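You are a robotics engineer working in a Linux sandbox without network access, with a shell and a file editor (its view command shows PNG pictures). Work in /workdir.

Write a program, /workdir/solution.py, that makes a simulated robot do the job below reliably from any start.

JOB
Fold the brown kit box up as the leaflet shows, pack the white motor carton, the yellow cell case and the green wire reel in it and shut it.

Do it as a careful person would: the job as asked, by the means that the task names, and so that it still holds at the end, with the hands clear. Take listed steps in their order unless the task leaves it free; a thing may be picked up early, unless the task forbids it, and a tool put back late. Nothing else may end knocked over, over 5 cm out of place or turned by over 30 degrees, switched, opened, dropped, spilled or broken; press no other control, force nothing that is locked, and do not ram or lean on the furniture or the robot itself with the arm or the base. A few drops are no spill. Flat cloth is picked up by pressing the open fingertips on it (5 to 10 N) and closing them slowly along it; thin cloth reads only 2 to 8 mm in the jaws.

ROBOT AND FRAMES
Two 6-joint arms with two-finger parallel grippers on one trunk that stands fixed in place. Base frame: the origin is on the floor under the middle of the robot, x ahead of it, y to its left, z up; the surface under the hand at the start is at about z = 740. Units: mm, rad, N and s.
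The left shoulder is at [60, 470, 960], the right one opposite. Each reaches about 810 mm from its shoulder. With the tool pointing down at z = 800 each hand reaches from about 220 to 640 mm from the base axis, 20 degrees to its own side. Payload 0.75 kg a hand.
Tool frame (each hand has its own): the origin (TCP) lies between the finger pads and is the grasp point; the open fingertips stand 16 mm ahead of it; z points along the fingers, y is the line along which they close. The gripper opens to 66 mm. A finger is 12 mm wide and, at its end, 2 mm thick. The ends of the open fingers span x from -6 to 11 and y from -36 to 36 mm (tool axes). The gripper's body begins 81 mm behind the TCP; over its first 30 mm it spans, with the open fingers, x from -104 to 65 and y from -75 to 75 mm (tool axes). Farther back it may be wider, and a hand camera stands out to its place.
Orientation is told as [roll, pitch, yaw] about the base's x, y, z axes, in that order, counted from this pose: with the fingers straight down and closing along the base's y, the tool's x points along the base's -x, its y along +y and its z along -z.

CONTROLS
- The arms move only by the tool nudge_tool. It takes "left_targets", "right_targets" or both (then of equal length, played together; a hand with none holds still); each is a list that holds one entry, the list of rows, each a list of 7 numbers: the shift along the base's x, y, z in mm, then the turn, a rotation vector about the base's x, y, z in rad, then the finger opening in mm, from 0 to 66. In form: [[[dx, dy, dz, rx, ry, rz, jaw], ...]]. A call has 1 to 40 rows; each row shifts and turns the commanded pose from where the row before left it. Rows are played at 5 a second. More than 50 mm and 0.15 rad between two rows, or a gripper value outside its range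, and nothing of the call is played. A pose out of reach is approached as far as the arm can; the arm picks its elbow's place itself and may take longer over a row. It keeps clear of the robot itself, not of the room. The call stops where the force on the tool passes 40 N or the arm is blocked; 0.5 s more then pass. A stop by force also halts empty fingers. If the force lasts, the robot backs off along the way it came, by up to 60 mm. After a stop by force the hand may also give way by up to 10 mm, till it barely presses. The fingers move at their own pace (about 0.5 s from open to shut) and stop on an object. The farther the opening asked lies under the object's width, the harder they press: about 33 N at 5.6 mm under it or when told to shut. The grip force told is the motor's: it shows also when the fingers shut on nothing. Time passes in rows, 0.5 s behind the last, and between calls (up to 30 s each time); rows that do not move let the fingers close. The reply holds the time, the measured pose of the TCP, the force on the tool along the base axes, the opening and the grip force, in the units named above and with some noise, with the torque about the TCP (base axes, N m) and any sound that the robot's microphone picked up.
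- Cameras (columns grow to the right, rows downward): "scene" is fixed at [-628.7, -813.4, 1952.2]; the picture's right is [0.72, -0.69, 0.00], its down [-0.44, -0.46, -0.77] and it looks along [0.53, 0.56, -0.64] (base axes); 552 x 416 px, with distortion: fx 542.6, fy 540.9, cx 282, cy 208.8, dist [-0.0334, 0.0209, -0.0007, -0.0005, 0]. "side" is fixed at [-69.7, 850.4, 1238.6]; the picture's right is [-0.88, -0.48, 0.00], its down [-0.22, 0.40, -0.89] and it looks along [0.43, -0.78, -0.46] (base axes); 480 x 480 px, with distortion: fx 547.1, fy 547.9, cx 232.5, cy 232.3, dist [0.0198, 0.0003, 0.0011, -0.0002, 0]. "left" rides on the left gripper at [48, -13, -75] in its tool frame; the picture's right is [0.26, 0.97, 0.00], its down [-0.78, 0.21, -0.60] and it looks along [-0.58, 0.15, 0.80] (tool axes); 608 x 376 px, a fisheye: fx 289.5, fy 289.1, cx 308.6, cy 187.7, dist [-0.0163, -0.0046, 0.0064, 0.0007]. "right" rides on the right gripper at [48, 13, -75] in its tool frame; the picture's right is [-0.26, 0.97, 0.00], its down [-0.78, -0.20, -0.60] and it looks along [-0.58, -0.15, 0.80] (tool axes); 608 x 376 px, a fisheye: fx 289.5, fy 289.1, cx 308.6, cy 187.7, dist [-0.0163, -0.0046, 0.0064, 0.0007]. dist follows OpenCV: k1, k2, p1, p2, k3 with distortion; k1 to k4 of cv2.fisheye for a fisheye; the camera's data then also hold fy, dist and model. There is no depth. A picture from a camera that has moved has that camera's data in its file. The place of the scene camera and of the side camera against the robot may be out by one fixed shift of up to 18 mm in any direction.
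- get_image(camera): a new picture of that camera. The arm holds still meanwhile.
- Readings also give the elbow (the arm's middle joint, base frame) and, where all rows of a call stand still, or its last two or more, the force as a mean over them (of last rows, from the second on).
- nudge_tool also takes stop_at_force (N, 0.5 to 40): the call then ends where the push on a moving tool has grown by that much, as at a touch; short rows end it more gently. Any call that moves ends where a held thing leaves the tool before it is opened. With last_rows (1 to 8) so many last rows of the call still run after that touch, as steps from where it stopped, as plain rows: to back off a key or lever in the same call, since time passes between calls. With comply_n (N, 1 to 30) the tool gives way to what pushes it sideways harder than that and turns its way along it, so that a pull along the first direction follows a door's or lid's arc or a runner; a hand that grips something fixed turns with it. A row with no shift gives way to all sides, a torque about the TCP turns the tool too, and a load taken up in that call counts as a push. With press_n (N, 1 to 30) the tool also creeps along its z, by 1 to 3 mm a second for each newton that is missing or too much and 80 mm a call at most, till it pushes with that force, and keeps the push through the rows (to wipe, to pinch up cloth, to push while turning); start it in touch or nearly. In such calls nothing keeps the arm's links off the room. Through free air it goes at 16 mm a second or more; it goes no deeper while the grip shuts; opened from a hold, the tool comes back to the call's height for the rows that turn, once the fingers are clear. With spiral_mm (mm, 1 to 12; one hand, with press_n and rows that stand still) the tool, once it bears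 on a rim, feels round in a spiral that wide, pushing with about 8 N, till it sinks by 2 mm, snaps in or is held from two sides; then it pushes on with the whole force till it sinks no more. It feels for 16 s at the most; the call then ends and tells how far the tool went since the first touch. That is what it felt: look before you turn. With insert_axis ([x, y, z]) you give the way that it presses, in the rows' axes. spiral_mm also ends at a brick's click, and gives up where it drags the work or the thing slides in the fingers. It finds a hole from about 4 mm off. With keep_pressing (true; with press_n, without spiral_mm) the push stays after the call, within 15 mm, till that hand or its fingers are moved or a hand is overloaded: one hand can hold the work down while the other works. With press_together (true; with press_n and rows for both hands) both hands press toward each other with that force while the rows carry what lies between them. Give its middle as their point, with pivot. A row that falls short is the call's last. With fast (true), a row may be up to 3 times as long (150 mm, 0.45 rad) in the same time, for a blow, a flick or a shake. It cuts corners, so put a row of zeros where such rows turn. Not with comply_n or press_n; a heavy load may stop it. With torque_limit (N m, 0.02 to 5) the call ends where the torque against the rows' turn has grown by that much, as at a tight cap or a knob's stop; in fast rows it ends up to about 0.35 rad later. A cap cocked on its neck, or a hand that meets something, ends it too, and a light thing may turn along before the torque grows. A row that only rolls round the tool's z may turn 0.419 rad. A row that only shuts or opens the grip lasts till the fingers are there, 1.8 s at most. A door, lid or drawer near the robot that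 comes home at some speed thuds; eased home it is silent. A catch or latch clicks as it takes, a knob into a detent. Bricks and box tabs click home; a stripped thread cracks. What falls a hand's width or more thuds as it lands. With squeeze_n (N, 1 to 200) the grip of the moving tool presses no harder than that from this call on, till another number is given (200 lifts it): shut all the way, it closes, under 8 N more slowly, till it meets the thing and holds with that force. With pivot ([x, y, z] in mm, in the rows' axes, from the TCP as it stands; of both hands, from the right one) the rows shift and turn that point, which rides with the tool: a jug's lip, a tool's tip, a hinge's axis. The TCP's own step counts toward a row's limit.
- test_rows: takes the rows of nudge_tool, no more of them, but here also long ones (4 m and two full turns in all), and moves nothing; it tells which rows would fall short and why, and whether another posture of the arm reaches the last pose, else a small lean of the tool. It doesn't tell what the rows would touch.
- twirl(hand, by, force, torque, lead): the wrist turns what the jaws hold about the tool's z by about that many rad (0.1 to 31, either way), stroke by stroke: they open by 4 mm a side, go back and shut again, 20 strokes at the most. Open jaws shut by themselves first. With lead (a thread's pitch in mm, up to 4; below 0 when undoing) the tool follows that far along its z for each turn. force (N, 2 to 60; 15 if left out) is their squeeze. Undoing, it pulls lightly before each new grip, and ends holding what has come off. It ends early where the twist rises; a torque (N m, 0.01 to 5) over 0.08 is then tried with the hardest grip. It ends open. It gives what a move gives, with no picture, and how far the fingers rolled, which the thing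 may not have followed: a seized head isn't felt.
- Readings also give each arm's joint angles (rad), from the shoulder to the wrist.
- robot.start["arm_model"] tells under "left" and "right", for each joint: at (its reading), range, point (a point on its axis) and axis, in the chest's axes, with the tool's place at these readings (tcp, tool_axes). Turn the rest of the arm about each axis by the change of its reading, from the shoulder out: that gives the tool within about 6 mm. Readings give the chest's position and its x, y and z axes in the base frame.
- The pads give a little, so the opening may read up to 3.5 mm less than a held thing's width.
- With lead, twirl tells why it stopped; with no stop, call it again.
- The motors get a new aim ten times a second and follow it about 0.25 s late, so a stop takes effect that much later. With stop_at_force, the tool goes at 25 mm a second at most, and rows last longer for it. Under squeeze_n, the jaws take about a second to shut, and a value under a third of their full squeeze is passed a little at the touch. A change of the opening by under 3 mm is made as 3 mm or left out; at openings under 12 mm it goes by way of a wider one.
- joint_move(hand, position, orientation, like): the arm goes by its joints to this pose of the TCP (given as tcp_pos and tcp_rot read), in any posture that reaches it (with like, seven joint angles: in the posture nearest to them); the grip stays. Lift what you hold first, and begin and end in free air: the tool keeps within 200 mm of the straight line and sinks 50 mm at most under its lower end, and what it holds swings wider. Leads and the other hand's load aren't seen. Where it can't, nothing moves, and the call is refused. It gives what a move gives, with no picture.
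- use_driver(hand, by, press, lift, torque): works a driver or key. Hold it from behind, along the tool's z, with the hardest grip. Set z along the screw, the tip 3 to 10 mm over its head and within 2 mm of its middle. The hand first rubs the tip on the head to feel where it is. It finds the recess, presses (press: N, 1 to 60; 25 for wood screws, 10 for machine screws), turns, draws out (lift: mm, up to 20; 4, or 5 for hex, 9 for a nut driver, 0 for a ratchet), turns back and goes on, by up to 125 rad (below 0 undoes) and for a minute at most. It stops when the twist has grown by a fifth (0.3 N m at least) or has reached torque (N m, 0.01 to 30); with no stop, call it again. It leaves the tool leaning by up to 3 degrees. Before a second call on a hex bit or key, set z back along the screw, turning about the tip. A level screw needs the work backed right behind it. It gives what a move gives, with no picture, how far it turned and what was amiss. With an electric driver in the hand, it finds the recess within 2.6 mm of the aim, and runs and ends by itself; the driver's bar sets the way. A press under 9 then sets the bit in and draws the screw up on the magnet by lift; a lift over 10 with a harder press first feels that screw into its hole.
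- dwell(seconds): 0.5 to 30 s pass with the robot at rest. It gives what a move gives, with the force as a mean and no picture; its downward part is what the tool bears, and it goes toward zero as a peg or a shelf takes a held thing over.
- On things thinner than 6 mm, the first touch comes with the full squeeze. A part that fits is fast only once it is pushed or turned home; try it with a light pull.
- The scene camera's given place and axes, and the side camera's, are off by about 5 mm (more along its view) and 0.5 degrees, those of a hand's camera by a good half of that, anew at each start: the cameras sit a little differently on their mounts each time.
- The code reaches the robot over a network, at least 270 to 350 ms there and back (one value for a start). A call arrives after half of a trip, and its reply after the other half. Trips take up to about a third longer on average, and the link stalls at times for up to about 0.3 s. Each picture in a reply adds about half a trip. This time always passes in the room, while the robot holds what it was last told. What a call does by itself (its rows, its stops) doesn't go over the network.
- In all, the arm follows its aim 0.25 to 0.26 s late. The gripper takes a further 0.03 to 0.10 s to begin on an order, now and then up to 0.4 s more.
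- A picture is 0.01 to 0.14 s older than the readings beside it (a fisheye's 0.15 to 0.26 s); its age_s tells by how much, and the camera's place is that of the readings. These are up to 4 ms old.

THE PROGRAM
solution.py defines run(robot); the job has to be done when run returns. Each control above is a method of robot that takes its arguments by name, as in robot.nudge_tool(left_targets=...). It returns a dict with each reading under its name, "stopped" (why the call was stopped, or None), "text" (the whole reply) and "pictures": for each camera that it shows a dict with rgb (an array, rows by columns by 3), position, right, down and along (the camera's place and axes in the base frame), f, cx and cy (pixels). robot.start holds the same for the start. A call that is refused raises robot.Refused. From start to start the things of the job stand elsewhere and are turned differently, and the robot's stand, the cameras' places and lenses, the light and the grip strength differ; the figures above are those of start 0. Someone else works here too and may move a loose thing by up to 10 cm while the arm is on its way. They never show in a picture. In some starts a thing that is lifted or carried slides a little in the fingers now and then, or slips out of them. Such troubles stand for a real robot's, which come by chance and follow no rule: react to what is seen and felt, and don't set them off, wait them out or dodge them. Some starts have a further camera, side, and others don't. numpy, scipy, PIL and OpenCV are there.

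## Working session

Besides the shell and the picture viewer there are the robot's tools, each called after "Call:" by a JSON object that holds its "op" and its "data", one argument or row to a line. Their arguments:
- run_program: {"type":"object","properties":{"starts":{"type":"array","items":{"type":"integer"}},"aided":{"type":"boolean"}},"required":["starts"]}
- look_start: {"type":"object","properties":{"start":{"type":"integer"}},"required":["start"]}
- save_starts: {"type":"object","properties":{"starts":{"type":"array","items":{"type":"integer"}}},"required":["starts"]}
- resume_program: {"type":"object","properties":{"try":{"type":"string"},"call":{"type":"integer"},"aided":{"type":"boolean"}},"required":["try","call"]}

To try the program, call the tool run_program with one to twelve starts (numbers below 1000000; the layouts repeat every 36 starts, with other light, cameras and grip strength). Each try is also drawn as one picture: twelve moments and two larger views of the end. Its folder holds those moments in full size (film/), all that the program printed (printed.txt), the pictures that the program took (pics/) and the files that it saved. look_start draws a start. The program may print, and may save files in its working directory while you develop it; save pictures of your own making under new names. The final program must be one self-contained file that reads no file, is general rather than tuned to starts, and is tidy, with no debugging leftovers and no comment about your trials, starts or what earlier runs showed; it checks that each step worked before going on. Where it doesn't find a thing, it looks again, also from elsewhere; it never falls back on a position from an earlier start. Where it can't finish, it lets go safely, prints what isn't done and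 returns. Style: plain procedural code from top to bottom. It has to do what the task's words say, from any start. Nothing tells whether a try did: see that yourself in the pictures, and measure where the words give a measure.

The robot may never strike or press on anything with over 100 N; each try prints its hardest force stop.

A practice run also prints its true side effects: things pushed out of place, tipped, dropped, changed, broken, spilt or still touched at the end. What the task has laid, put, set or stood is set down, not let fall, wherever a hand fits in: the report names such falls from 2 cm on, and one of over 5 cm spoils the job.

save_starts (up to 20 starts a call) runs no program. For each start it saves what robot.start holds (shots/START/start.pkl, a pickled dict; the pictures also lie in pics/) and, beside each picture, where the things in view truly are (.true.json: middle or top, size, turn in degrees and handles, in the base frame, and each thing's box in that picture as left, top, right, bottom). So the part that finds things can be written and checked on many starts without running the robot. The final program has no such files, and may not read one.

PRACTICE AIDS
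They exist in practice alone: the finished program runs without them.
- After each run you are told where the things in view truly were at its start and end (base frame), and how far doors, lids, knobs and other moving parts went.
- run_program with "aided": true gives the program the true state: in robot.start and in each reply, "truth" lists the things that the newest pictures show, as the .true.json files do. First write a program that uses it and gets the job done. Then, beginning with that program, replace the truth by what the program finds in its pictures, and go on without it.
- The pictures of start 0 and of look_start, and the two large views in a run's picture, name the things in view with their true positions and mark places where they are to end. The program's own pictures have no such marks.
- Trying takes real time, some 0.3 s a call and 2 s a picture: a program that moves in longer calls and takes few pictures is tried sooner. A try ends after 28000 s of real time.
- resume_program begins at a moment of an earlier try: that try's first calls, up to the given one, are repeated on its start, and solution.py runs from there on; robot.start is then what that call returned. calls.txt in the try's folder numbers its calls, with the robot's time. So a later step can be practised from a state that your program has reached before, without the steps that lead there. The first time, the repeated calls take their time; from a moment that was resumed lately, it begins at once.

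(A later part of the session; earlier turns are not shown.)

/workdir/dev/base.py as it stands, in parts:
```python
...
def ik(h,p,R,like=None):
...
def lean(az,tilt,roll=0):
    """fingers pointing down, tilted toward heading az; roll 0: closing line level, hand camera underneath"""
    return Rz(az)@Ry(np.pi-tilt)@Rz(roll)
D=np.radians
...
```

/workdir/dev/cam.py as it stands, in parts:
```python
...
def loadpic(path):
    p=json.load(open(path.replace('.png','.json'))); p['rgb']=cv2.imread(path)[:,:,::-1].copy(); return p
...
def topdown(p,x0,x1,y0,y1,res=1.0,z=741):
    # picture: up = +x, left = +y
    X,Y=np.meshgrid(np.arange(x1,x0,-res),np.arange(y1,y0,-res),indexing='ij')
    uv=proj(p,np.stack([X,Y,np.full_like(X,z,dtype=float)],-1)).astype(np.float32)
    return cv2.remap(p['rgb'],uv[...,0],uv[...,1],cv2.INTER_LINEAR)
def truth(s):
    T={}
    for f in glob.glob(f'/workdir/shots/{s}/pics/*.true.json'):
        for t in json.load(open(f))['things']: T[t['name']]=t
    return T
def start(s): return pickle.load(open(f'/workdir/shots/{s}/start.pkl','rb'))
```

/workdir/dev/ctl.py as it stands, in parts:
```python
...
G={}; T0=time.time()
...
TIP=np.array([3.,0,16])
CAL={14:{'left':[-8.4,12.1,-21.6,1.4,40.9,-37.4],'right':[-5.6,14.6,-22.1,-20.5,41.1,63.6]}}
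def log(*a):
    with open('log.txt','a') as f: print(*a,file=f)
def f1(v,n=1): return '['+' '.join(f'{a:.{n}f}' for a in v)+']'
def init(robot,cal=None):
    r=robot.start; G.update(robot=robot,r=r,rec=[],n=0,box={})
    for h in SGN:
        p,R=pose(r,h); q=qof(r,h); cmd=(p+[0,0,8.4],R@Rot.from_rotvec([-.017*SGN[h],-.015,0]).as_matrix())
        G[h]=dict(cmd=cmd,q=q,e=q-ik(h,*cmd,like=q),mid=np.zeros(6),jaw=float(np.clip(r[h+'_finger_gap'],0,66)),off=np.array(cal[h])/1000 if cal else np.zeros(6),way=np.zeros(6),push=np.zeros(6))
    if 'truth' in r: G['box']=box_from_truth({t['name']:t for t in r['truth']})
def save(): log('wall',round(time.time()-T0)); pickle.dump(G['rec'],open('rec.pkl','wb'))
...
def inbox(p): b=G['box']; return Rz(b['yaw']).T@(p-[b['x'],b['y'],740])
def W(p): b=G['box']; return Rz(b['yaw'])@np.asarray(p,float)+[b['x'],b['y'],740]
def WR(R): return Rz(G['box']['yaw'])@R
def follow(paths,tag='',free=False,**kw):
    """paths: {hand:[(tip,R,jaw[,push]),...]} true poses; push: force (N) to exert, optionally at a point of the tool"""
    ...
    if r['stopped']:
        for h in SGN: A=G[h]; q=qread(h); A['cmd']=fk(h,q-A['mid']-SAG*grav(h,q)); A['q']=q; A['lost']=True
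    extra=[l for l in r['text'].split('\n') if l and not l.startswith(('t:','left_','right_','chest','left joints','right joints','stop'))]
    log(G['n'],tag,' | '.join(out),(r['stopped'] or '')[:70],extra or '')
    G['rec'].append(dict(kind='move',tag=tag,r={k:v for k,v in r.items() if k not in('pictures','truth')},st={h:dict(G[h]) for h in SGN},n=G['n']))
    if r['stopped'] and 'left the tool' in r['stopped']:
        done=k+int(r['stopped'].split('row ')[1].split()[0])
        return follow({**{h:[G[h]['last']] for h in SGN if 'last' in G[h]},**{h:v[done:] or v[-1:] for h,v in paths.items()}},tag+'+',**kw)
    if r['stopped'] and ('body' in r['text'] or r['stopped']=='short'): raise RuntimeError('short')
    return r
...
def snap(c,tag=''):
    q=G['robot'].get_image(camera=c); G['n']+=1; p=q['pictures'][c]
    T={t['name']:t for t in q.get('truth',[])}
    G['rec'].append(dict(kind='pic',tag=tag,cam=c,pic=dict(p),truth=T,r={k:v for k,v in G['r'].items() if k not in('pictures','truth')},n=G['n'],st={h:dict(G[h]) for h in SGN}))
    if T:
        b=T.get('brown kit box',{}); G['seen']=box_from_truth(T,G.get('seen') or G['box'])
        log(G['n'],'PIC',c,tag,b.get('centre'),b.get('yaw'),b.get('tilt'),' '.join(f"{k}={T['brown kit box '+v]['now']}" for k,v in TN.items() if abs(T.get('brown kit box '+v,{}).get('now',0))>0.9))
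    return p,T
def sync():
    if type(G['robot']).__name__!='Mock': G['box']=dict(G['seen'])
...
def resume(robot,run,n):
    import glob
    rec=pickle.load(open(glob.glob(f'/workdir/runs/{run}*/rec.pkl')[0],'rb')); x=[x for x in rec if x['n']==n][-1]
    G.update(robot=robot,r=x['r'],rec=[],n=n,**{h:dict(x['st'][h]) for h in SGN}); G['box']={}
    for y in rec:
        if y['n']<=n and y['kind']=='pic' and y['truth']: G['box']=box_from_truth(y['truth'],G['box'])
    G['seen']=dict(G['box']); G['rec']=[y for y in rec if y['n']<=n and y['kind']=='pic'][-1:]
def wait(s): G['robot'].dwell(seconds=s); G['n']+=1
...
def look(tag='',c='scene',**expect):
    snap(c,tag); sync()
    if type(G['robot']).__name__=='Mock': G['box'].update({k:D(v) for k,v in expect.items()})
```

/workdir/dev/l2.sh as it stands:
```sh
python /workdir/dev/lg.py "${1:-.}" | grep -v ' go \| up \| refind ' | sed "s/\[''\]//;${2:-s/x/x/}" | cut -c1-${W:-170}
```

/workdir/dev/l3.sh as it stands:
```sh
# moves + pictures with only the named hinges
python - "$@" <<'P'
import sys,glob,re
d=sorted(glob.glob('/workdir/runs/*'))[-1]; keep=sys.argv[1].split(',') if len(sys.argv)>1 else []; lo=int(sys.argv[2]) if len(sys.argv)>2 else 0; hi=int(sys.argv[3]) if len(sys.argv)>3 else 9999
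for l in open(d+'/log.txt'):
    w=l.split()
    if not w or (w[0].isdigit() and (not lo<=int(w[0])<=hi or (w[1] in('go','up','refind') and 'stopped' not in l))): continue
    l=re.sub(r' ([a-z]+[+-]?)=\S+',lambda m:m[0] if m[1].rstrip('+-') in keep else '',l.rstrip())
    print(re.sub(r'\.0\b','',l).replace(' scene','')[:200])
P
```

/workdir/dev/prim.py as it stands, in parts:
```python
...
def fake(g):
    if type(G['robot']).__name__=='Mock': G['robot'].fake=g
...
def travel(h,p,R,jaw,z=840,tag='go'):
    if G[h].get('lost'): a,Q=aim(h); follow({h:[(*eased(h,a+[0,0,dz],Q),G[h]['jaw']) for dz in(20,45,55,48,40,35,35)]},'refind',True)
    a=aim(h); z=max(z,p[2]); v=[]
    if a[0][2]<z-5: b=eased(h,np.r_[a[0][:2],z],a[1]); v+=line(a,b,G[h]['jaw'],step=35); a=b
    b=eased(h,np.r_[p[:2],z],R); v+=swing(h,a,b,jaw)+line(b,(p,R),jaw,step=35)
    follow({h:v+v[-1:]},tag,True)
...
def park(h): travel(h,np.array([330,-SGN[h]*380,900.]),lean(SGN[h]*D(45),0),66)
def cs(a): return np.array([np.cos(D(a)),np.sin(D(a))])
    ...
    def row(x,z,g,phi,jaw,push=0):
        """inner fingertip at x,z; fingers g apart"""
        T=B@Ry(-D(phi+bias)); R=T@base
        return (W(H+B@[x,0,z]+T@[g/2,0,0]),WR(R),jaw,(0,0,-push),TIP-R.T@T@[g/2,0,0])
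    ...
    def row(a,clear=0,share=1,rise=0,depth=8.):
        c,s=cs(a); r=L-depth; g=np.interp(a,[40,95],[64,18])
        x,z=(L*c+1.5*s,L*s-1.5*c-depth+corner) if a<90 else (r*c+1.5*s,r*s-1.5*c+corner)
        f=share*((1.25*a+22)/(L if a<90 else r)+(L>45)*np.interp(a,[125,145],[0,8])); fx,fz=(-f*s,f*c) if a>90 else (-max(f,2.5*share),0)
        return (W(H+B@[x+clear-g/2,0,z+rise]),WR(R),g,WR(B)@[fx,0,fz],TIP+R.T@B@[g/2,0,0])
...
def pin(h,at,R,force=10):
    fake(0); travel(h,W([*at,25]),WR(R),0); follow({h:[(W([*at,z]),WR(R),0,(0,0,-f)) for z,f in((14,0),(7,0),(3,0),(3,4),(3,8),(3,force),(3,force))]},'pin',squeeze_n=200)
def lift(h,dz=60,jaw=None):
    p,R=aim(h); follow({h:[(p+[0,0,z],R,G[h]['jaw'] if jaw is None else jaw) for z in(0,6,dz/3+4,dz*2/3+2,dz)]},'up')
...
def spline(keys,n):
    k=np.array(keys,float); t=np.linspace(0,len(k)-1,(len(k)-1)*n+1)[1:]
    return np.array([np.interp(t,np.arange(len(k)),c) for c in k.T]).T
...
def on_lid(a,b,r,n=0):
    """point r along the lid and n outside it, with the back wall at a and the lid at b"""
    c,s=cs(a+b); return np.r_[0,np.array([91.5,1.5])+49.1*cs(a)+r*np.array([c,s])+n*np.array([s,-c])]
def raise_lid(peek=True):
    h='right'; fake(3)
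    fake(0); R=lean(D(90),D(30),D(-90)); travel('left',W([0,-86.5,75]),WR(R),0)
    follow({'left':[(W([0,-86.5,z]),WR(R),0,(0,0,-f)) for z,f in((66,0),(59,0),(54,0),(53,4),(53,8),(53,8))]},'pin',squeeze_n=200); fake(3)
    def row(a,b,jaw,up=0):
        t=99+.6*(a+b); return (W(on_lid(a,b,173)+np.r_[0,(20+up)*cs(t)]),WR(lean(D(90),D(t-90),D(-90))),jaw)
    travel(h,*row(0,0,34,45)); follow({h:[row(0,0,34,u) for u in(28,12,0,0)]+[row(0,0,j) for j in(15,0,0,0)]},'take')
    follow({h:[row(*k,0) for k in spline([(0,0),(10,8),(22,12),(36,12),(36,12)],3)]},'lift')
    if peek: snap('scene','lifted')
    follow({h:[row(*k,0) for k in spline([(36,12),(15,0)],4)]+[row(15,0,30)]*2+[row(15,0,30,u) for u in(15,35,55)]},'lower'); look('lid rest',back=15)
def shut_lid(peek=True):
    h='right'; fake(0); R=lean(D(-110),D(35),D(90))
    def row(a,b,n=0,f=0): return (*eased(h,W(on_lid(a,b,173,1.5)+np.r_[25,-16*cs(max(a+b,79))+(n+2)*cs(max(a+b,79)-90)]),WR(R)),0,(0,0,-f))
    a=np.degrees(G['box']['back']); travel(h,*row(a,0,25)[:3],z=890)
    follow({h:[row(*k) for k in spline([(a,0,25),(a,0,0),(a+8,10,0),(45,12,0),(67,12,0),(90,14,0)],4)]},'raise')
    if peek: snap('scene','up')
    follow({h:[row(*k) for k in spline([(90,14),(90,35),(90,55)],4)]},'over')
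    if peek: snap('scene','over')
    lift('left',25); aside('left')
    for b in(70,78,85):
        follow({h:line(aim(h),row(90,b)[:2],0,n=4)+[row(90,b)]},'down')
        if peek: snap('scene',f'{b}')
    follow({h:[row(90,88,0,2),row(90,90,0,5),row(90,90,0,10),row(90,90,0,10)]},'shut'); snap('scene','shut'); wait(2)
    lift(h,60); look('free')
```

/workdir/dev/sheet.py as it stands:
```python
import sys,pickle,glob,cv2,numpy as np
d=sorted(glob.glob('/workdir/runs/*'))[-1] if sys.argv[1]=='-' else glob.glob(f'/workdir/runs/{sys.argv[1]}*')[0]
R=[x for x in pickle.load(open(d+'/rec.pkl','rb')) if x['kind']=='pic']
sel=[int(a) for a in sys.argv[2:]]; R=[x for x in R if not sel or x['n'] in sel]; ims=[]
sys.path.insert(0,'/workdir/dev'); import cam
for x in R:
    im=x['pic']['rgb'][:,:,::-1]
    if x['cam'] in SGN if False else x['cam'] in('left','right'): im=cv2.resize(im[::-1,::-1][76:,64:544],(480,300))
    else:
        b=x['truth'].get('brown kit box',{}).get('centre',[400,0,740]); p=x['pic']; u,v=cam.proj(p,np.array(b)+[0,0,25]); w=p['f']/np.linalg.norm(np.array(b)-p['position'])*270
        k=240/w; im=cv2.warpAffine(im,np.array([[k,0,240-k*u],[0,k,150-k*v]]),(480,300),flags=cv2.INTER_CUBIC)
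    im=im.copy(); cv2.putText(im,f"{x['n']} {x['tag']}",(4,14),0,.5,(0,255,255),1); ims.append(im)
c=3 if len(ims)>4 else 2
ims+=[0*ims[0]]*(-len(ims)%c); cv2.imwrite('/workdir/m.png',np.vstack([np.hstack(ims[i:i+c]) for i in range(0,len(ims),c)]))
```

```bash
cd /workdir; sh dev/l3.sh back,lid,flap,wing,bear; python dev/sheet.py - && echo ok
```

```text
268 pin l [1.5 -85.9 51.3] d[1.5 0.6 -1.7] r[-0.2 -0.2 -0.6] F[2 -1 14] g0
270 take r [1.9 312.6 19.3] d[1.9 2.2 -1.9] r[0.5 -0.2 0.3] F[-4 -4 11] g1.9
271 lift r [-0.4 235.8 175.8] d[-0.4 1 1] r[0.3 -0.1 0.1] F[10 14 -3] g2.3
272 PIC lifted [416, 76, 742] -180 1 bear-=88.5 wing+=95.8 wing-=96.1 lid=14.7 flap=79.6
273 lower r [-0.5 281.8 130.9] d[-0.5 -1 0.5] r[0.3 0.1 0.1] F[-0 0 -5] g30
274 PIC lid rest [416, 76, 741] -180 0 bear-=88.5 wing+=95.8 wing-=96.1 flap=89.6
275 go r [23 331.2 2.1] d[-2 -5.8 23] r[-1.3 0.7 0.7] F[-0 1 0] g0 stopped in row 18 (right hand): the force on the tool passed its limit
276 raise r [21.8 331.5 1] d[-3.2 274.6 -202.8] r[-1.4 1.6 1.2] F[-2 -0 -0] g0 stopped in row 3 (right hand): the force on the tool passed its limit
277 PIC up [417, 76, 741] -180 0 bear-=88.5 wing+=95.8 wing-=96.1 flap=89.6
278 over r [20.9 -5.5 145.2] d[-4.1 29.6 1.7] r[-0.1 0.4 -0.6] F[6 13 2] g0
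279 PIC over [433, 327, 741] 178 0 bear+=86.6 bear-=88 wing+=95.8 wing-=96.1 back=15 lid=39.5 flap=89.7
282 down r [24.5 -54.5 107.3] d[-0.5 0.3 -0.2] r[0.4 0.3 -0.3] F[8 15 0] g0
283 PIC 70 [437, 411, 741] 177 0 bear+=86.5 bear-=87.9 wing+=95.8 wing-=96.1 back=16.1 lid=20.2 flap=89.7
284 down r [25.5 -59.2 85.1] d[0.5 2.2 -1.5] r[0.8 0 -0.3] F[8 13 2] g0
285 PIC 78 [438, 429, 741] 176 0 bear+=86.5 bear-=87.9 wing+=95.8 wing-=96.1 back=12 lid=16.8 flap=89.7
286 down r [25.6 -63.4 67.7] d[0.6 1.2 -0.1] r[0.7 0.1 -0.2] F[7 13 3] g0
287 PIC 85 [438, 441, 741] 176 0 bear+=86.5 bear-=87.9 wing+=95.8 wing-=96.1 back=9.2 lid=14 flap=89.7
288 shut r [32.6 -55.9 22.8] d[7.6 9.6 -31.3] r[3.6 -1.4 0.4] F[4 7 2] g0
289 PIC shut [438, 444, 742] 176 0 bear+=86.5 bear-=87.9 wing+=95.8 wing-=96.1 back=7.9 lid=12.7 flap=89.7
292 PIC free [438, 444, 741] 176 0 bear+=86.5 bear-=87.9 wing+=95.8 wing-=96.1 back=10.2 lid=13.9 flap=89.7
297 PIC end [438, 444, 741] 176 0 bear+=86.5 bear-=87.9 wing+=95.8 back=10.2 lid=13.9
wall 37
ok
```

View /workdir/m.png

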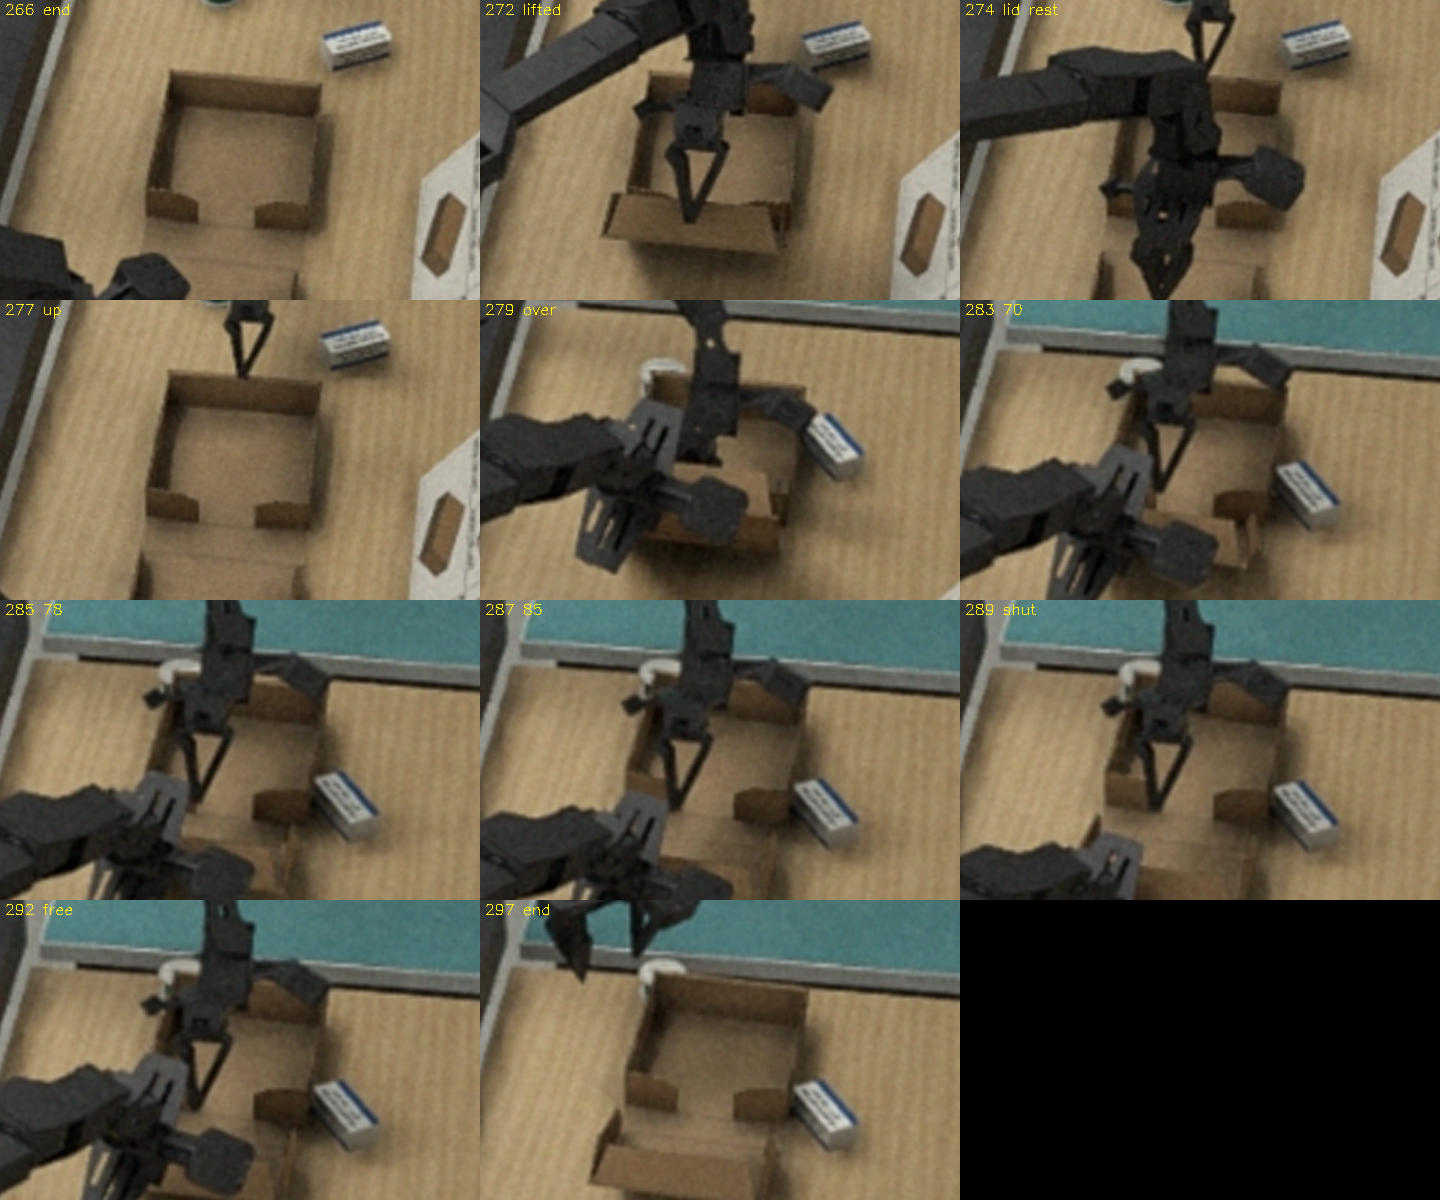

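```bash
cd /workdir; python - <<'E'
s=open('dev/prim.py').read()
s=s.replace("t=99+.6*(a+b); return (W(on_lid(a,b,173)+np.r_[0,(20+up)*cs(t)])","t=99+a+b; return (W(on_lid(a,b,173)+np.r_[40,(20+up)*cs(t)])")
s=s.replace("(22,12),(36,12),(36,12)],3)","(22,12),(34,12),(34,12)],3)").replace("spline([(36,12),(15,0)],4)]+[row(15,0,30)]*2+[row(15,0,30,u)","spline([(34,12),(14,0)],4)]+[row(14,0,30)]*2+[row(14,0,30,u)")
s=s.replace("a=np.degrees(G['box']['back']); travel","a=13; travel")
open('dev/prim.py','w').write(s)
s=open('dev/ctl.py').read()
s=s.replace("    if r['stopped'] and ('body' in r['text'] or r['stopped']=='short'): raise RuntimeError('short')","    if r['stopped']: raise RuntimeError(r['stopped'][:60])")
open('dev/ctl.py','w').write(s)
E
python dev/mock.py 14 041 266
```

```text
call 5 {'right limit[4]'} [ 1.   1.   0.7 -0.6  2.2  0.8]
ok 29 calls 33.400000000000006
```

Call:
{"op": "resume_program", "data": {
  "try": "041_start14",
  "call": 266,
  "aided": true
}}

```text
start 14: the program ran to its end; ended at 774 s after 29 calls; force stops 0; side effects: none; picture: runs/043_start14/film.png
truly, at the start (base frame, mm): brown kit box middle [398.0, -18.0, 741.0], turned 173.0 degrees; white motor carton middle [512.0, 276.0, 755.0], turned -154.0 degrees; brown kit box inside top [398.0, -20.0, 743.0], turned 173.0 degrees; yellow cell case middle [334.0, -409.0, 751.0], turned -22.0 degrees; green wire reel middle [361.0, 366.0, 754.0], turned 20.0 degrees; brown kit box back wall middle [385.0, -133.0, 741.0], turned to -0.0 degrees (shut 90.0, open 0.0); brown kit box right back ear middle [274.0, -120.0, 741.0], turned to 0.0 degrees (shut 90.0, open 0.0); brown kit box right front ear middle [301.0, 111.0, 741.0], turned to -0.0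 degrees (shut 90.0, open 0.0); brown kit box inner wall middle [418.0, 153.0, 741.0], turned to 0.0 degrees (shut 90.0, open 0.0); brown kit box wall top middle [415.0, 125.0, 741.0], turned to -0.0 degrees (shut 90.0, open 0.0); brown kit box front wall middle [411.0, 98.0, 741.0], turned to -0.0 degrees (shut 90.0, open 0.0); brown kit box lid middle [372.0, -244.0, 741.0], turned to 0.0 degrees (shut 90.0, open 0.0); brown kit box right lid wing middle [271.0, -235.0, 741.0], turned to 0.0 degrees (shut 90.0, open 0.0); brown kit box right side middle [288.0, -5.0, 741.0], turned to 0.0 degrees (shut 90.0, open 0.0); brown kit box left back ear middle [495.0, -146.0, 741.0], turned to 0.0 degrees (shut 90.0, open 0.0); brown kit box left lid wing middle [472.0, -259.0, 741.0], turned to 0.0 degrees (shut 90.0, open 0.0)
truly, at the end (base frame, mm): brown kit box middle [398.0, -305.0, 741.0], turned -133.0 degrees; white motor carton middle [538.0, 275.0, 755.0], turned -152.0 degrees; brown kit box inside top [399.0, -306.0, 743.0], turned -133.0 degrees; yellow cell case middle [334.0, -410.0, 751.0], turned -22.0 degrees; green wire reel middle [361.0, 366.0, 754.0], turned 20.0 degrees; brown kit box right lid wing middle [399.0, -415.0, 860.0], turned to 95.7 degrees (shut 90.0, open 0.0); brown kit box lid flap middle [436.0, -339.0, 936.0], turned to 99.9 degrees (shut 90.0, open 0.0); brown kit box lid middle [468.0, -369.0, 863.0], turned to 55.4 degrees (shut 90.0, open 0.0); brown kit box right side middle [340.0, -368.0, 766.0], turned to 91.1 degrees (shut 90.0, open 0.0); brown kit box right back ear middle [424.0, -408.0, 765.0], turned to 88.0 degrees (shut 90.0, open 0.0); brown kit box wall top middle [333.0, -244.0, 790.0], turned to 91.4 degrees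 (shut 90.0, open 0.0); brown kit box left lid wing middle [508.0, -298.0, 860.0], turned to 96.1 degrees (shut 90.0, open 0.0); brown kit box inner wall middle [336.0, -247.0, 766.0], turned to 87.8 degrees (shut 90.0, open 0.0); brown kit box front wall middle [331.0, -242.0, 766.0], turned to 89.4 degrees (shut 90.0, open 0.0); brown kit box back wall middle [476.0, -377.0, 761.0], turned to 52.3 degrees (shut 90.0, open 0.0); brown kit box left back ear middle [503.0, -322.0, 766.0], turned to 88.5 degrees (shut 90.0, open 0.0)
truly, parts that move: brown kit box back wall turns from 90 (shut) to 0 (open) degrees: -0 at the start, -0 to 90.5 on the way, 52.3 at the end; brown kit box right back ear turns from 90 (shut) to 0 (open) degrees: 0 at the start, 0 to 90 on the way, 88 at the end; brown kit box right front ear turns from 90 (shut) to 0 (open) degrees: -0 at the start, -0 to -0 on the way, -0 at the end; brown kit box inner wall turns from 90 (shut) to 0 (open) degrees: 0 at the start, 0 to 87.8 on the way, 87.8 at the end; brown kit box wall top turns from 90 (shut) to 0 (open) degrees: -0 at the start, -0 to 91.6 on the way, 91.4 at the end; brown kit box front wall turns from 90 (shut) to 0 (open) degrees: -0 at the start, -0 to 90.5 on the way, 89.4 at the end; brown kit box lid turns from 90 (shut) to 0 (open) degrees: 0 at the start, 0 to 91.9 on the way, 55.4 at the end; brown kit box right lid wing turns from 90 (shut) to 0 (open) degrees: 0 at the start, 0 to 95.8 on the way, 95.7 at the end
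```

```bash
cd /workdir; sh dev/l3.sh back,lid,flap,wing; python dev/sheet.py - && echo ok
```

```text
268 pin l [1 -85.8 51.3] d[1 0.7 -1.7] r[-0.2 -0.1 -0.6] F[-0 0 14] g0
270 take r [42.6 312.6 18] d[2.6 2.1 -3.3] r[0.4 -0.3 -0.1] F[0 -1 2] g2.3
271 lift r [40.3 236.3 166.4] d[0.3 0.3 1.5] r[0.4 0.1 -0.2] F[9 16 -1] g2.3
272 PIC lifted [416, 76, 742] -179 0 wing+=95.8 wing-=96.1 lid=17.6 flap=97.2
273 lower r [39.3 276.4 124.8] d[-0.7 -1.3 0.5] r[0.4 -0 -0.2] F[-0 1 -5] g30
274 PIC lid rest [416, 76, 741] -180 0 wing+=95.8 wing-=96.1 lid=3.9 flap=97.8
276 raise r [19 57.5 206.3] d[-6 0.6 2.5] r[-0 0.6 -0.8] F[5 8 -2] g0
277 PIC up [418, 78, 741] -179 0 wing+=95.8 wing-=96.1 lid=46.1 flap=97.8
278 over r [19 -35.4 150.2] d[-6 -0.3 6.7] r[-0.2 0.7 -0.7] F[7 11 2] g0
279 PIC over [418, 78, 741] -179 0 wing+=95.8 wing-=96.1 back=90.5 lid=52.4 flap=97.8
282 down r [19.4 -55.3 114.5] d[-5.6 -0.4 6.9] r[-0.2 0.9 -0.6] F[7 13 1] g0
283 PIC 70 [418, 79, 741] -179 0 wing+=95.8 wing-=96.1 back=90.5 lid=66.7 flap=97.8
284 down r [19.6 -61.5 93.8] d[-5.4 -0.1 7.1] r[-0.2 0.9 -0.6] F[7 12 2] g0
285 PIC 78 [418, 79, 741] -179 0 wing+=95.8 wing-=96.1 back=90.5 lid=74.3 flap=97.8
286 down r [20.1 -64.7 75.1] d[-4.9 -0.1 7.3] r[-0.1 0.9 -0.6] F[7 13 3] g0
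287 PIC 85 [418, 79, 741] -180 0 wing+=95.8 wing-=96.1 back=90.5 lid=81.2 flap=97.8
288 shut r [23.3 -62.6 45.3] d[-1.7 2.9 -8.8] r[1.1 0.2 -0] F[-1 -2 8] g0
289 PIC shut [417, 78, 741] -179 0 wing+=95.8 wing-=96.1 back=90.5 lid=91.9 flap=97.9
292 PIC free [418, 81, 741] -180 0 wing+=95.8 wing-=96.1 back=85 lid=72.8 flap=99.1
295 PIC end [398, -305, 741] -133 0 wing+=95.7 wing-=96.1 back=52.3 lid=55.4 flap=99.9
wall 28
ok
```

```bash
cd /workdir; ls pics runs/00[3-6]*/pics | head -40; python - <<'E'
import sys; sys.path.insert(0,'dev')
from cam import *
import glob
for f in sorted(glob.glob('runs/00[3-5]*/pics/*.png'))[:40]:
    p=loadpic(f); print(f,np.round(p['position']),np.round(p['along'],1))
E
```

```text
pics:

runs/003_start5/pics:
000_left.json
000_left.png
000_right.json
000_right.png
000_scene.json
000_scene.png
000_side.json
000_side.png

runs/004_start8/pics:
000_left.json
000_left.png
000_right.json
000_right.png
000_scene.json
000_scene.png
000_side.json
000_side.png
006_left.json
006_left.png

runs/005_start8/pics:
000_left.json
000_left.png
000_right.json
000_right.png
000_scene.json
000_scene.png
000_side.json
000_side.png
006_left.json
006_left.png
008_left.json
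008_left.png
010_left.json
010_left.png
011_scene.json
runs/003_start5/pics/000_left.png [ 394.  363. 1135.] [ 0.6  0.2 -0.8]
runs/003_start5/pics/000_right.png [ 303.  -28. 1093.] [ 0.6 -0.2 -0.8]
runs/003_start5/pics/000_scene.png [ 469. -630. 1388.] [ 0.   0.8 -0.6]
runs/003_start5/pics/000_side.png [  40.  815. 1054.] [ 0.6 -0.8 -0.2]
runs/004_start8/pics/000_left.png [ 317.  193. 1122.] [ 0.6  0.2 -0.8]
runs/004_start8/pics/000_right.png [ 287. -100. 1092.] [ 0.6 -0.2 -0.8]
runs/004_start8/pics/000_scene.png [ 370. -656. 1604.] [ 0.2  0.6 -0.8]
runs/004_start8/pics/000_side.png [  50.  779. 1225.] [ 0.5 -0.8 -0.5]
runs/004_start8/pics/006_left.png [430. 245. 892.] [ 1.  -0.2 -0. ]
runs/005_start8/pics/000_left.png [ 317.  193. 1122.] [ 0.6  0.2 -0.8]
runs/005_start8/pics/000_right.png [ 287. -100. 1092.] [ 0.6 -0.2 -0.8]
runs/005_start8/pics/000_scene.png [ 370. -656. 1604.] [ 0.2  0.6 -0.8]
runs/005_start8/pics/000_side.png [  50.  779. 1225.] [ 0.5 -0.8 -0.5]
runs/005_start8/pics/006_left.png [430. 245. 892.] [ 1.  -0.2 -0. ]
runs/005_start8/pics/008_left.png [463. 246. 896.] [ 0.9 -0.3 -0. ]
runs/005_start8/pics/010_left.png [473. 228. 898.] [ 0.9 -0.3 -0. ]
runs/005_start8/pics/011_scene.png [ 370. -656. 1604.] [ 0.2  0.6 -0.8]
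```

```bash
cd /workdir; python - <<'E'
import cv2,numpy as np
ims=[cv2.imread(f'runs/005_start8/pics/{n}_left.png') for n in('008','010')]
cv2.imwrite('m.png',np.vstack([cv2.resize(i[20:300,60:560],None,fx=2.2,fy=2.2,interpolation=cv2.INTER_CUBIC) for i in ims[1:]]))
E
```

```text
(no output)
```

View /workdir/m.png

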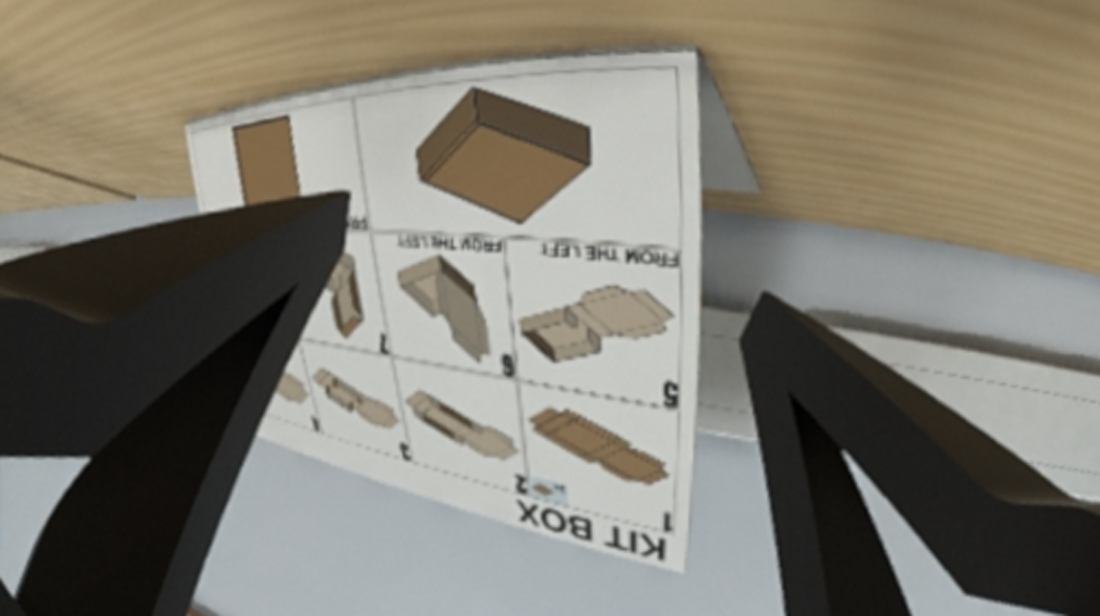

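```bash
cd /workdir; cat > dev/layouts.py <<'E'
import sys; sys.path.insert(0,'/workdir/dev')
from boxm import *; import cam
ims=[]; res=5.
for s in range(36):
    st=cam.start(s); im=cam.topdown(st['pictures']['scene'],50,850,-700,700,res=res)[:,:,::-1].copy(); T=cam.truth(s)
    px=lambda x,y:(int((700-y)/res),int((850-x)/res))
    cv2.rectangle(im,px(536,281),px(264,-269),(0,255,255),1)
    for n,c in(('white motor carton',(255,0,0)),('yellow cell case',(0,0,255)),('green wire reel',(0,255,0))):
        if n in T: cv2.circle(im,px(*T[n]['centre'][:2]),8,c,1)
    cv2.putText(im,str(s),(2,12),0,.45,(255,255,255),1); ims.append(im)
cv2.imwrite('/workdir/m.png',np.vstack([np.hstack(ims[i:i+6]) for i in range(0,36,6)]))
E
python dev/layouts.py && echo ok
```

```text
ok
```

View /workdir/m.png

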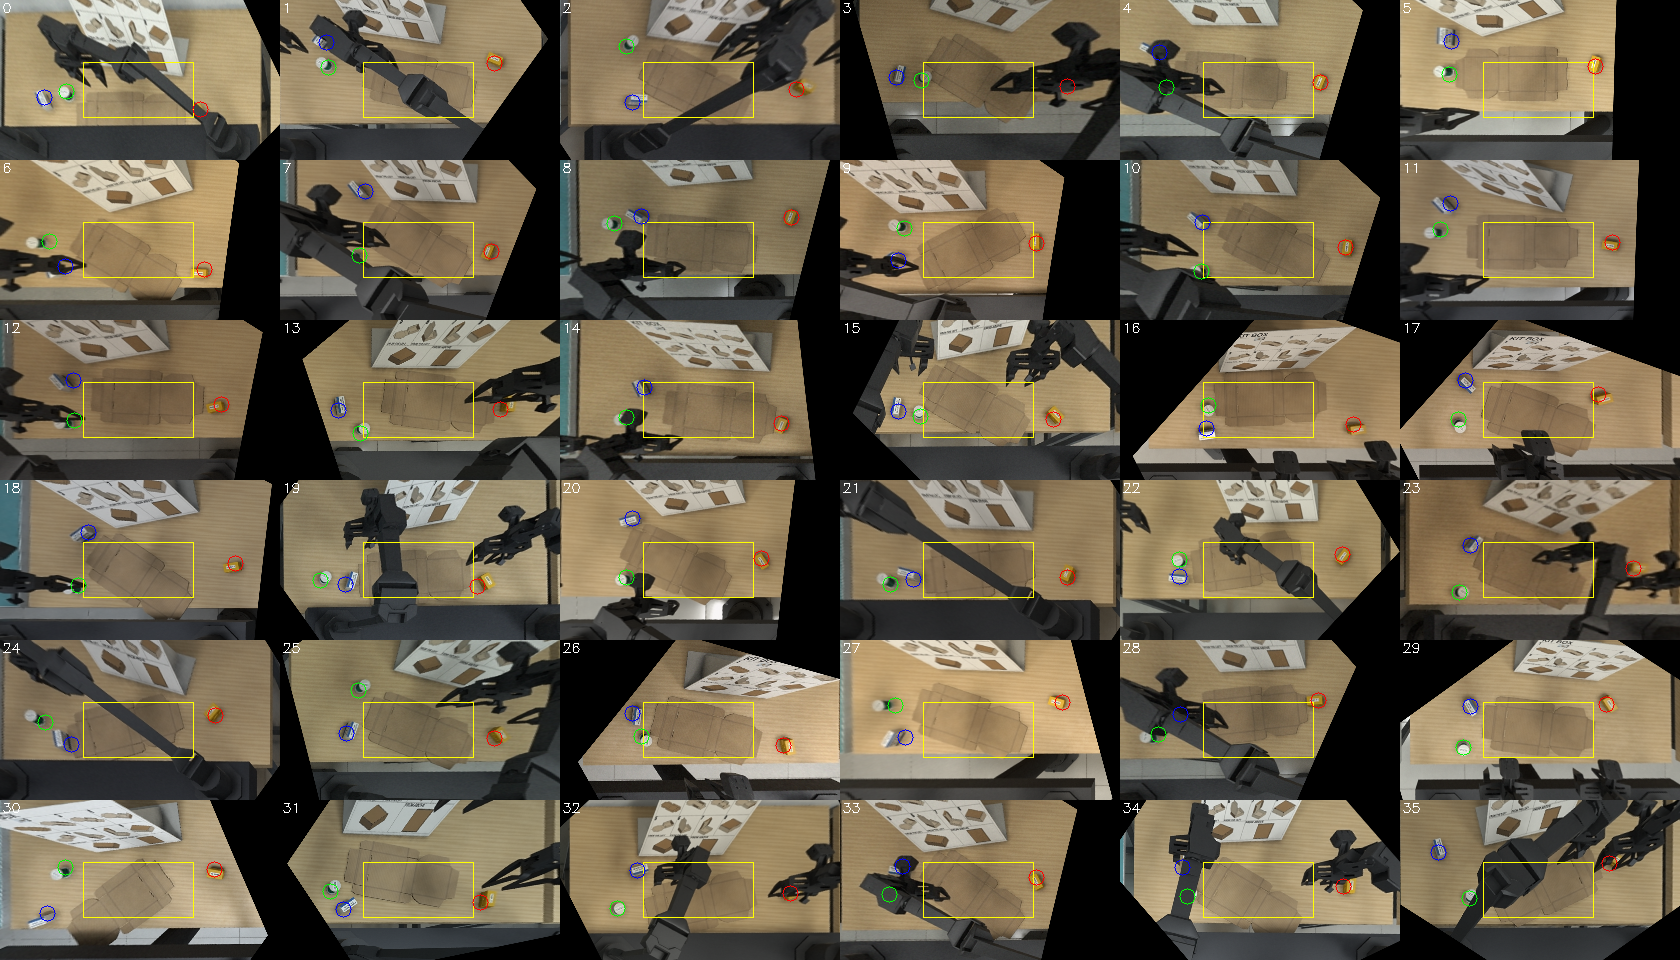

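```bash
cd /workdir
python - <<'E'
s=open('/workdir/dev/prim.py').read()
i=s.index("def raise_lid")
s=s[:i]+'''def hold_front(x=45,z=22,jaw=0): return (W([x,-88,z]),WR(lean(D(180),D(22))),jaw)
def raise_lid(peek=True):
    h='right'; fake(9); travel('left',*hold_front(z=75,jaw=40))
    follow({'left':[hold_front(z=z,jaw=j) for z,j in((58,40),(40,40),(28,40),(22,40),(22,20),(22,0),(22,0),(22,0))]},'clamp',squeeze_n=200); fake(3)
    def row(a,b,jaw,up=0):
        t=99+a+b; return (W(on_lid(a,b,173)+np.r_[40,(20+up)*cs(t)]),WR(lean(D(90),D(t-90),D(-90))),jaw)
    travel(h,*row(0,0,34,45)); follow({h:[row(0,0,34,u) for u in(28,12,0,0)]+[row(0,0,j) for j in(15,0,0,0)]},'take')
    follow({h:[row(*k,0) for k in spline([(0,0),(10,8),(21,12),(32,12),(32,12)],3)]},'lift')
    follow({h:[row(*k,0) for k in spline([(32,12),(12,2)],4)]+[row(12,2,30)]*2+[row(12,2,30,u) for u in(15,35,55)]},'lower')
    if peek: look('lid rest')
    fake(0); R=lean(D(-110),D(35),D(90))
    def row(a,b,n=0): return (W(on_lid(a,b,173,1.5)+np.r_[-10,-16*cs(max(a+b,79))+(n+2)*cs(max(a+b,79)-90)]),WR(R),0)
    travel(h,*row(13,0,25)[:3],z=890)
    follow({h:[row(*k) for k in spline([(13,0,25),(13,0,0),(21,10,0),(45,12,0),(67,12,0),(90,14,0),(90,22,0)],4)]},'raise')
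    if peek: snap('scene','up')
    follow({h:[row(*k) for k in spline([(90,22,0),(70,10,0),(50,4,0),(48,4,30)],4)]},'back'); lift(h,60); park(h)
def turn_tray(x,y,yaw):
    b=G['box']; a=np.array([b['x'],b['y'],b['yaw']]); d=np.array([x,y,yaw])-a; d[2]=(d[2]+np.pi)%(2*np.pi)-np.pi; v=[]; fake(9)
    for k in np.r_[np.linspace(0,1,19)[1:],1]: b['x'],b['y'],b['yaw']=a+k*d; v.append(hold_front())
    follow({'left':v},'turn'); follow({'left':[hold_front(z=z,jaw=34) for z in(22,22,22,40,60,85)]},'let go')
ITEMS={'carton':('white motor carton',78,36,30,(32,-24)),'case':('yellow cell case',74,42,22,(-31,-24)),'reel':('green wire reel',54,54,28,(0,42))}
def ok(h,p,R):
    q=ik(h,p-R@TIP,R); return q is not None and q[1]<1.15 and q[2]>.42 and abs(q[5])<2.9 and abs(q[4])>.3 and abs(q[3])<1.6
def pack(name,T):
    full,L,w,H,slot=ITEMS[name]; t=T[full]; c=np.r_[t['centre'][:2],747]; h='left' if c[1]>0 else 'right'; to=W([*slot,10]); best=None
    for tilt in(0,8,16,24,32):
        for az in(np.radians(np.arange(-180,180,15)) if name=='reel' else D(t['yaw'])+np.array([0,np.pi])):
            for bz in G['box']['yaw']+D(np.array([-90])):
                for roll in(0,np.pi):
                    Ra,Rb=lean(az,D(tilt),roll),lean(bz,D(tilt),roll)
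                    if all(ok(h,p+[0,0,dz],R) for p,R in((c,Ra),(to,Rb)) for dz in(0,70)):
                        cost=tilt+10*abs(ik(h,c,Ra)[5]-ik(h,to,Rb)[5])+40*(roll==0)
                        if best is None or cost<best[0]: best=(cost,Ra,Rb,tilt,np.degrees(az),roll)
    log('grasp',name,best[0],best[3:]); Ra,Rb=best[1:3]; fake(w); j=min(66,w+22)
    travel(h,c+[0,0,60],Ra,j); follow({h:[(c+[0,0,z],Ra,j) for z in(40,22,8,0,0)]+[(c,Ra,0)]*6},'grip',squeeze_n=20)
    travel(h,to+[0,0,65],Rb,0,z=812); follow({h:[(to+[0,0,z],Rb,0) for z in(45,25,10,3,0)]+[(to,Rb,0,(0,0,-3))]*2},'set')
    follow({h:[(to+[0,0,z],Rb,min(66,w+9)) for z in(0,0,0,12,35,60,90)]},'open',squeeze_n=200); park(h)
    T=snap('scene',name)[1]; sync()
    if full in T: log(name,f1(inbox(np.array(T[full]['centre']))),T[full]['yaw'],T[full]['tilt'])
def shut_lid(peek=True,a0=52,b0=6):
    S={'left':1,'right':-1}; fake(0)
    def row(h,a,b,x,f=0,dy=0,r=128,d=31):
        s=S[h]; return (W(on_lid(a,b,r,-d)+[s*(x+2),dy,0]),WR(lean(D(90+90*s),D(38),D(90*s))),0,WR(np.eye(3))@[-s*f,0,0])
    both=lambda keys,tag:follow({h:[row(h,*k) for k in keys] for h in S},tag,squeeze_n=200)
    for h in S: travel(h,*row(h,a0,b0,135,0,0,128,24)[:3],z=930)
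    both(spline([(a0,b0,135,0,0,128,22),(a0,b0,108,0,0,128,22),(a0,b0,94,2,0,128,27),(a0,b0,79,4,0,128,31),(a0,b0,79,4,0,128,31)],3),'squeeze')
    if peek: snap('scene','squeezed')
    both([(a,b,79,4,dy) for a,b,dy in spline([(a0,b0,0),(58,22,0),(72,30,0),(90,33,-4)],4)],'carry')
    if peek: snap('scene','33')
    both([(a,b,79,4,dy) for a,b,dy in spline([(90,33,-4),(90,48,-10),(90,66,-12),(90,66,-12)],4)],'carry')
    if peek: snap('scene','66')
    both([(90,66,x,0,-12) for x in(84,92,105,120)],'release'); look('tucked'); lift('right',80); park('right'); lift('left',80); look('tucked')
    R=lean(D(200),D(25),D(90)); press=lambda b,n=0,f=0:(W(on_lid(90,b,140,1.5+n)+[30,0,0]),WR(R),0,(0,0,-f))
    travel('left',*press(60,20)[:3],z=900)
    follow({'left':[press(b) for b in(62,66,70,74,78,81,84,87)]+[press(90,0,f) for f in(2,5,8,8)]},'shut'); snap('scene','shut')
    lift('left',70); look('free'); wait(5); look('5s'); park('left'); wait(20); look('25s')
'''
open('/workdir/dev/prim.py','w').write(s)
E
cat > solution.py <<'E'
import sys; sys.path.insert(0,'/workdir/dev')
from prim import *
def run(robot):
    resume(robot,'041',266) if robot.start['t']>0 else init(robot,CAL[14])
    try: main()
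    except RuntimeError as e: log('stop',e); print(e)
    finally: save()
def main():
    pin('left',(0,150),lean(D(90),D(38)),14); R=WR(lean(D(-90),D(5),D(90)))
    for s in(1,-1):
        travel('right',W([s*50,270,55]),R,0); follow({'right':[(W([s*x,270,z]),R,0) for x,z in((50,35),(50,16),(62,14),(74,14),(86,13),(98,12),(108,11),(113,10),(113,10),(100,14),(80,25),(70,45),(70,70))]},'unwork')
    lift('left',70); park('right'); look('wings')
    raise_lid(); turn_tray(445,0,D(90)); park('left'); T=snap('scene','turned')[1]; sync()
    if type(G['robot']).__name__!='Mock': T={**{t['name']:t for t in [dict(name='white motor carton',centre=[538,275,755],yaw=-152),dict(name='yellow cell case',centre=[334,-409,751],yaw=-22),dict(name='green wire reel',centre=[361,366,754],yaw=0)]},**T}
    for n in('reel','carton','case'): pack(n,T)
    shut_lid()
E
python dev/mock.py 14 041 266; grep grasp /tmp/mock/log.txt
```

```text
go: left joint limit [ 0.75 -0.    2.25  0.91  0.6  -3.08] at [275.79 137.   901.46]
ok 47 calls 104.80000000000005
grasp reel 0.8408495247653258 (0, np.float64(29.999999999999996), 3.141592653589793)
grasp carton 9.157609695837474 (8, np.float64(25.999999999999986), 3.141592653589793)
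grasp case 8.86620754811304 (8, np.float64(-22.0), 3.141592653589793)
```

```bash
cd /workdir; sed -i "s/lean(D(90+90\*s),D(38),D(90\*s))/lean(D(90+90*s),D(38),D(-90*s))/" dev/prim.py; python dev/mock.py 14 041 266
```

```text
ok 71 calls 136.40000000000006
```

Call:
{"op": "resume_program", "data": {
  "try": "041_start14",
  "call": 266,
  "aided": true
}}

```text
start 14: the program crashed; ended at 793 s after 26 calls; force stops 0; side effects: kit box flap is still touched; picture: runs/044_start14/film.png
truly, at the start (base frame, mm): brown kit box middle [398.0, -18.0, 741.0], turned 173.0 degrees; white motor carton middle [512.0, 276.0, 755.0], turned -154.0 degrees; brown kit box inside top [398.0, -20.0, 743.0], turned 173.0 degrees; yellow cell case middle [334.0, -409.0, 751.0], turned -22.0 degrees; green wire reel middle [361.0, 366.0, 754.0], turned 20.0 degrees; brown kit box back wall middle [385.0, -133.0, 741.0], turned to -0.0 degrees (shut 90.0, open 0.0); brown kit box right back ear middle [274.0, -120.0, 741.0], turned to 0.0 degrees (shut 90.0, open 0.0); brown kit box right front ear middle [301.0, 111.0, 741.0], turned to -0.0 degrees (shut 90.0, open 0.0); brown kit box inner wall middle [418.0, 153.0, 741.0], turned to 0.0 degrees (shut 90.0, open 0.0); brown kit box wall top middle [415.0, 125.0, 741.0], turned to -0.0 degrees (shut 90.0, open 0.0); brown kit box front wall middle [411.0, 98.0, 741.0], turned to -0.0 degrees (shut 90.0, open 0.0); brown kit box lid middle [372.0, -244.0, 741.0], turned to 0.0 degrees (shut 90.0, open 0.0); brown kit box right lid wing middle [271.0, -235.0, 741.0], turned to 0.0 degrees (shut 90.0, open 0.0); brown kit box right side middle [288.0, -5.0, 741.0], turned to 0.0 degrees (shut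 90.0, open 0.0); brown kit box left back ear middle [495.0, -146.0, 741.0], turned to 0.0 degrees (shut 90.0, open 0.0); brown kit box left lid wing middle [472.0, -259.0, 741.0], turned to 0.0 degrees (shut 90.0, open 0.0)
truly, at the end (base frame, mm): brown kit box middle [481.0, -35.0, 742.0], turned 116.0 degrees; white motor carton middle [538.0, 275.0, 755.0], turned -152.0 degrees; brown kit box inside top [479.0, -36.0, 743.0], turned 116.0 degrees; yellow cell case middle [334.0, -409.0, 751.0], turned -22.0 degrees; green wire reel middle [361.0, 366.0, 754.0], turned 20.0 degrees; brown kit box left lid wing middle [315.0, -222.0, 756.0], turned to 48.2 degrees (shut 90.0, open 0.0); brown kit box lid flap middle [203.0, -171.0, 761.0], turned to 102.3 degrees (shut 90.0, open 0.0); brown kit box lid middle [277.0, -135.0, 741.0], turned to 0.0 degrees (shut 90.0, open 0.0); brown kit box left back ear middle [427.0, -127.0, 766.0], turned to 88.3 degrees (shut 90.0, open 0.0); brown kit box back wall middle [376.0, -86.0, 741.0], turned to -0.0 degrees (shut 90.0, open 0.0); brown kit box left side middle [519.0, -113.0, 766.0], turned to 90.7 degrees (shut 90.0, open 0.0); brown kit box right lid wing middle [235.0, -57.0, 760.0], turned to 71.4 degrees (shut 90.0, open 0.0); brown kit box right side middle [443.0, 42.0, 766.0], turned to 91.0 degrees (shut 90.0, open 0.0); brown kit box right back ear middle [375.0, -22.0, 765.0], turned to 86.9 degrees (shut 90.0, open 0.0); box leaflet middle [707.0, -140.0, 873.0], turned -93.0 degrees
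truly, parts that move: brown kit box back wall turns from 90 (shut) to 0 (open) degrees: -0 at the start, -10.8 to 28.9 on the way, -0 at the end; brown kit box right back ear turns from 90 (shut) to 0 (open) degrees: 0 at the start, 0 to 87.1 on the way, 86.9 at the end; brown kit box right front ear turns from 90 (shut) to 0 (open) degrees: -0 at the start, -0 to -0 on the way, -0 at the end; brown kit box inner wall turns from 90 (shut) to 0 (open) degrees: 0 at the start, 0 to 90.4 on the way, 90.4 at the end; brown kit box wall top turns from 90 (shut) to 0 (open) degrees: -0 at the start, -0 to 91.6 on the way, 88.8 at the end; brown kit box front wall turns from 90 (shut) to 0 (open) degrees: -0 at the start, -0 to 90.5 on the way, 89.4 at the end; brown kit box lid turns from 90 (shut) to 0 (open) degrees: 0 at the start, -2.8 to 13.6 on the way, 0 at the end; brown kit box right lid wing turns from 90 (shut) to 0 (open) degrees: 0 at the start, 0 to 95.8 on the way, 71.4 at the end
Traceback (most recent call last):
  File "solution.py", line 5, in run
    try: main()
         ~~~~^^
  File "solution.py", line 15, in main
    for n in('reel','carton','case'): pack(n,T)
                                      ~~~~^^^^^
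  File "/workdir/dev/prim.py", line 171, in pack
    log('grasp',name,best[0],best[3:]); Ra,Rb=best[1:3]; fake(w); j=min(66,w+22)
                     ~~~~^^^
TypeError: 'NoneType' object is not subscriptable
```

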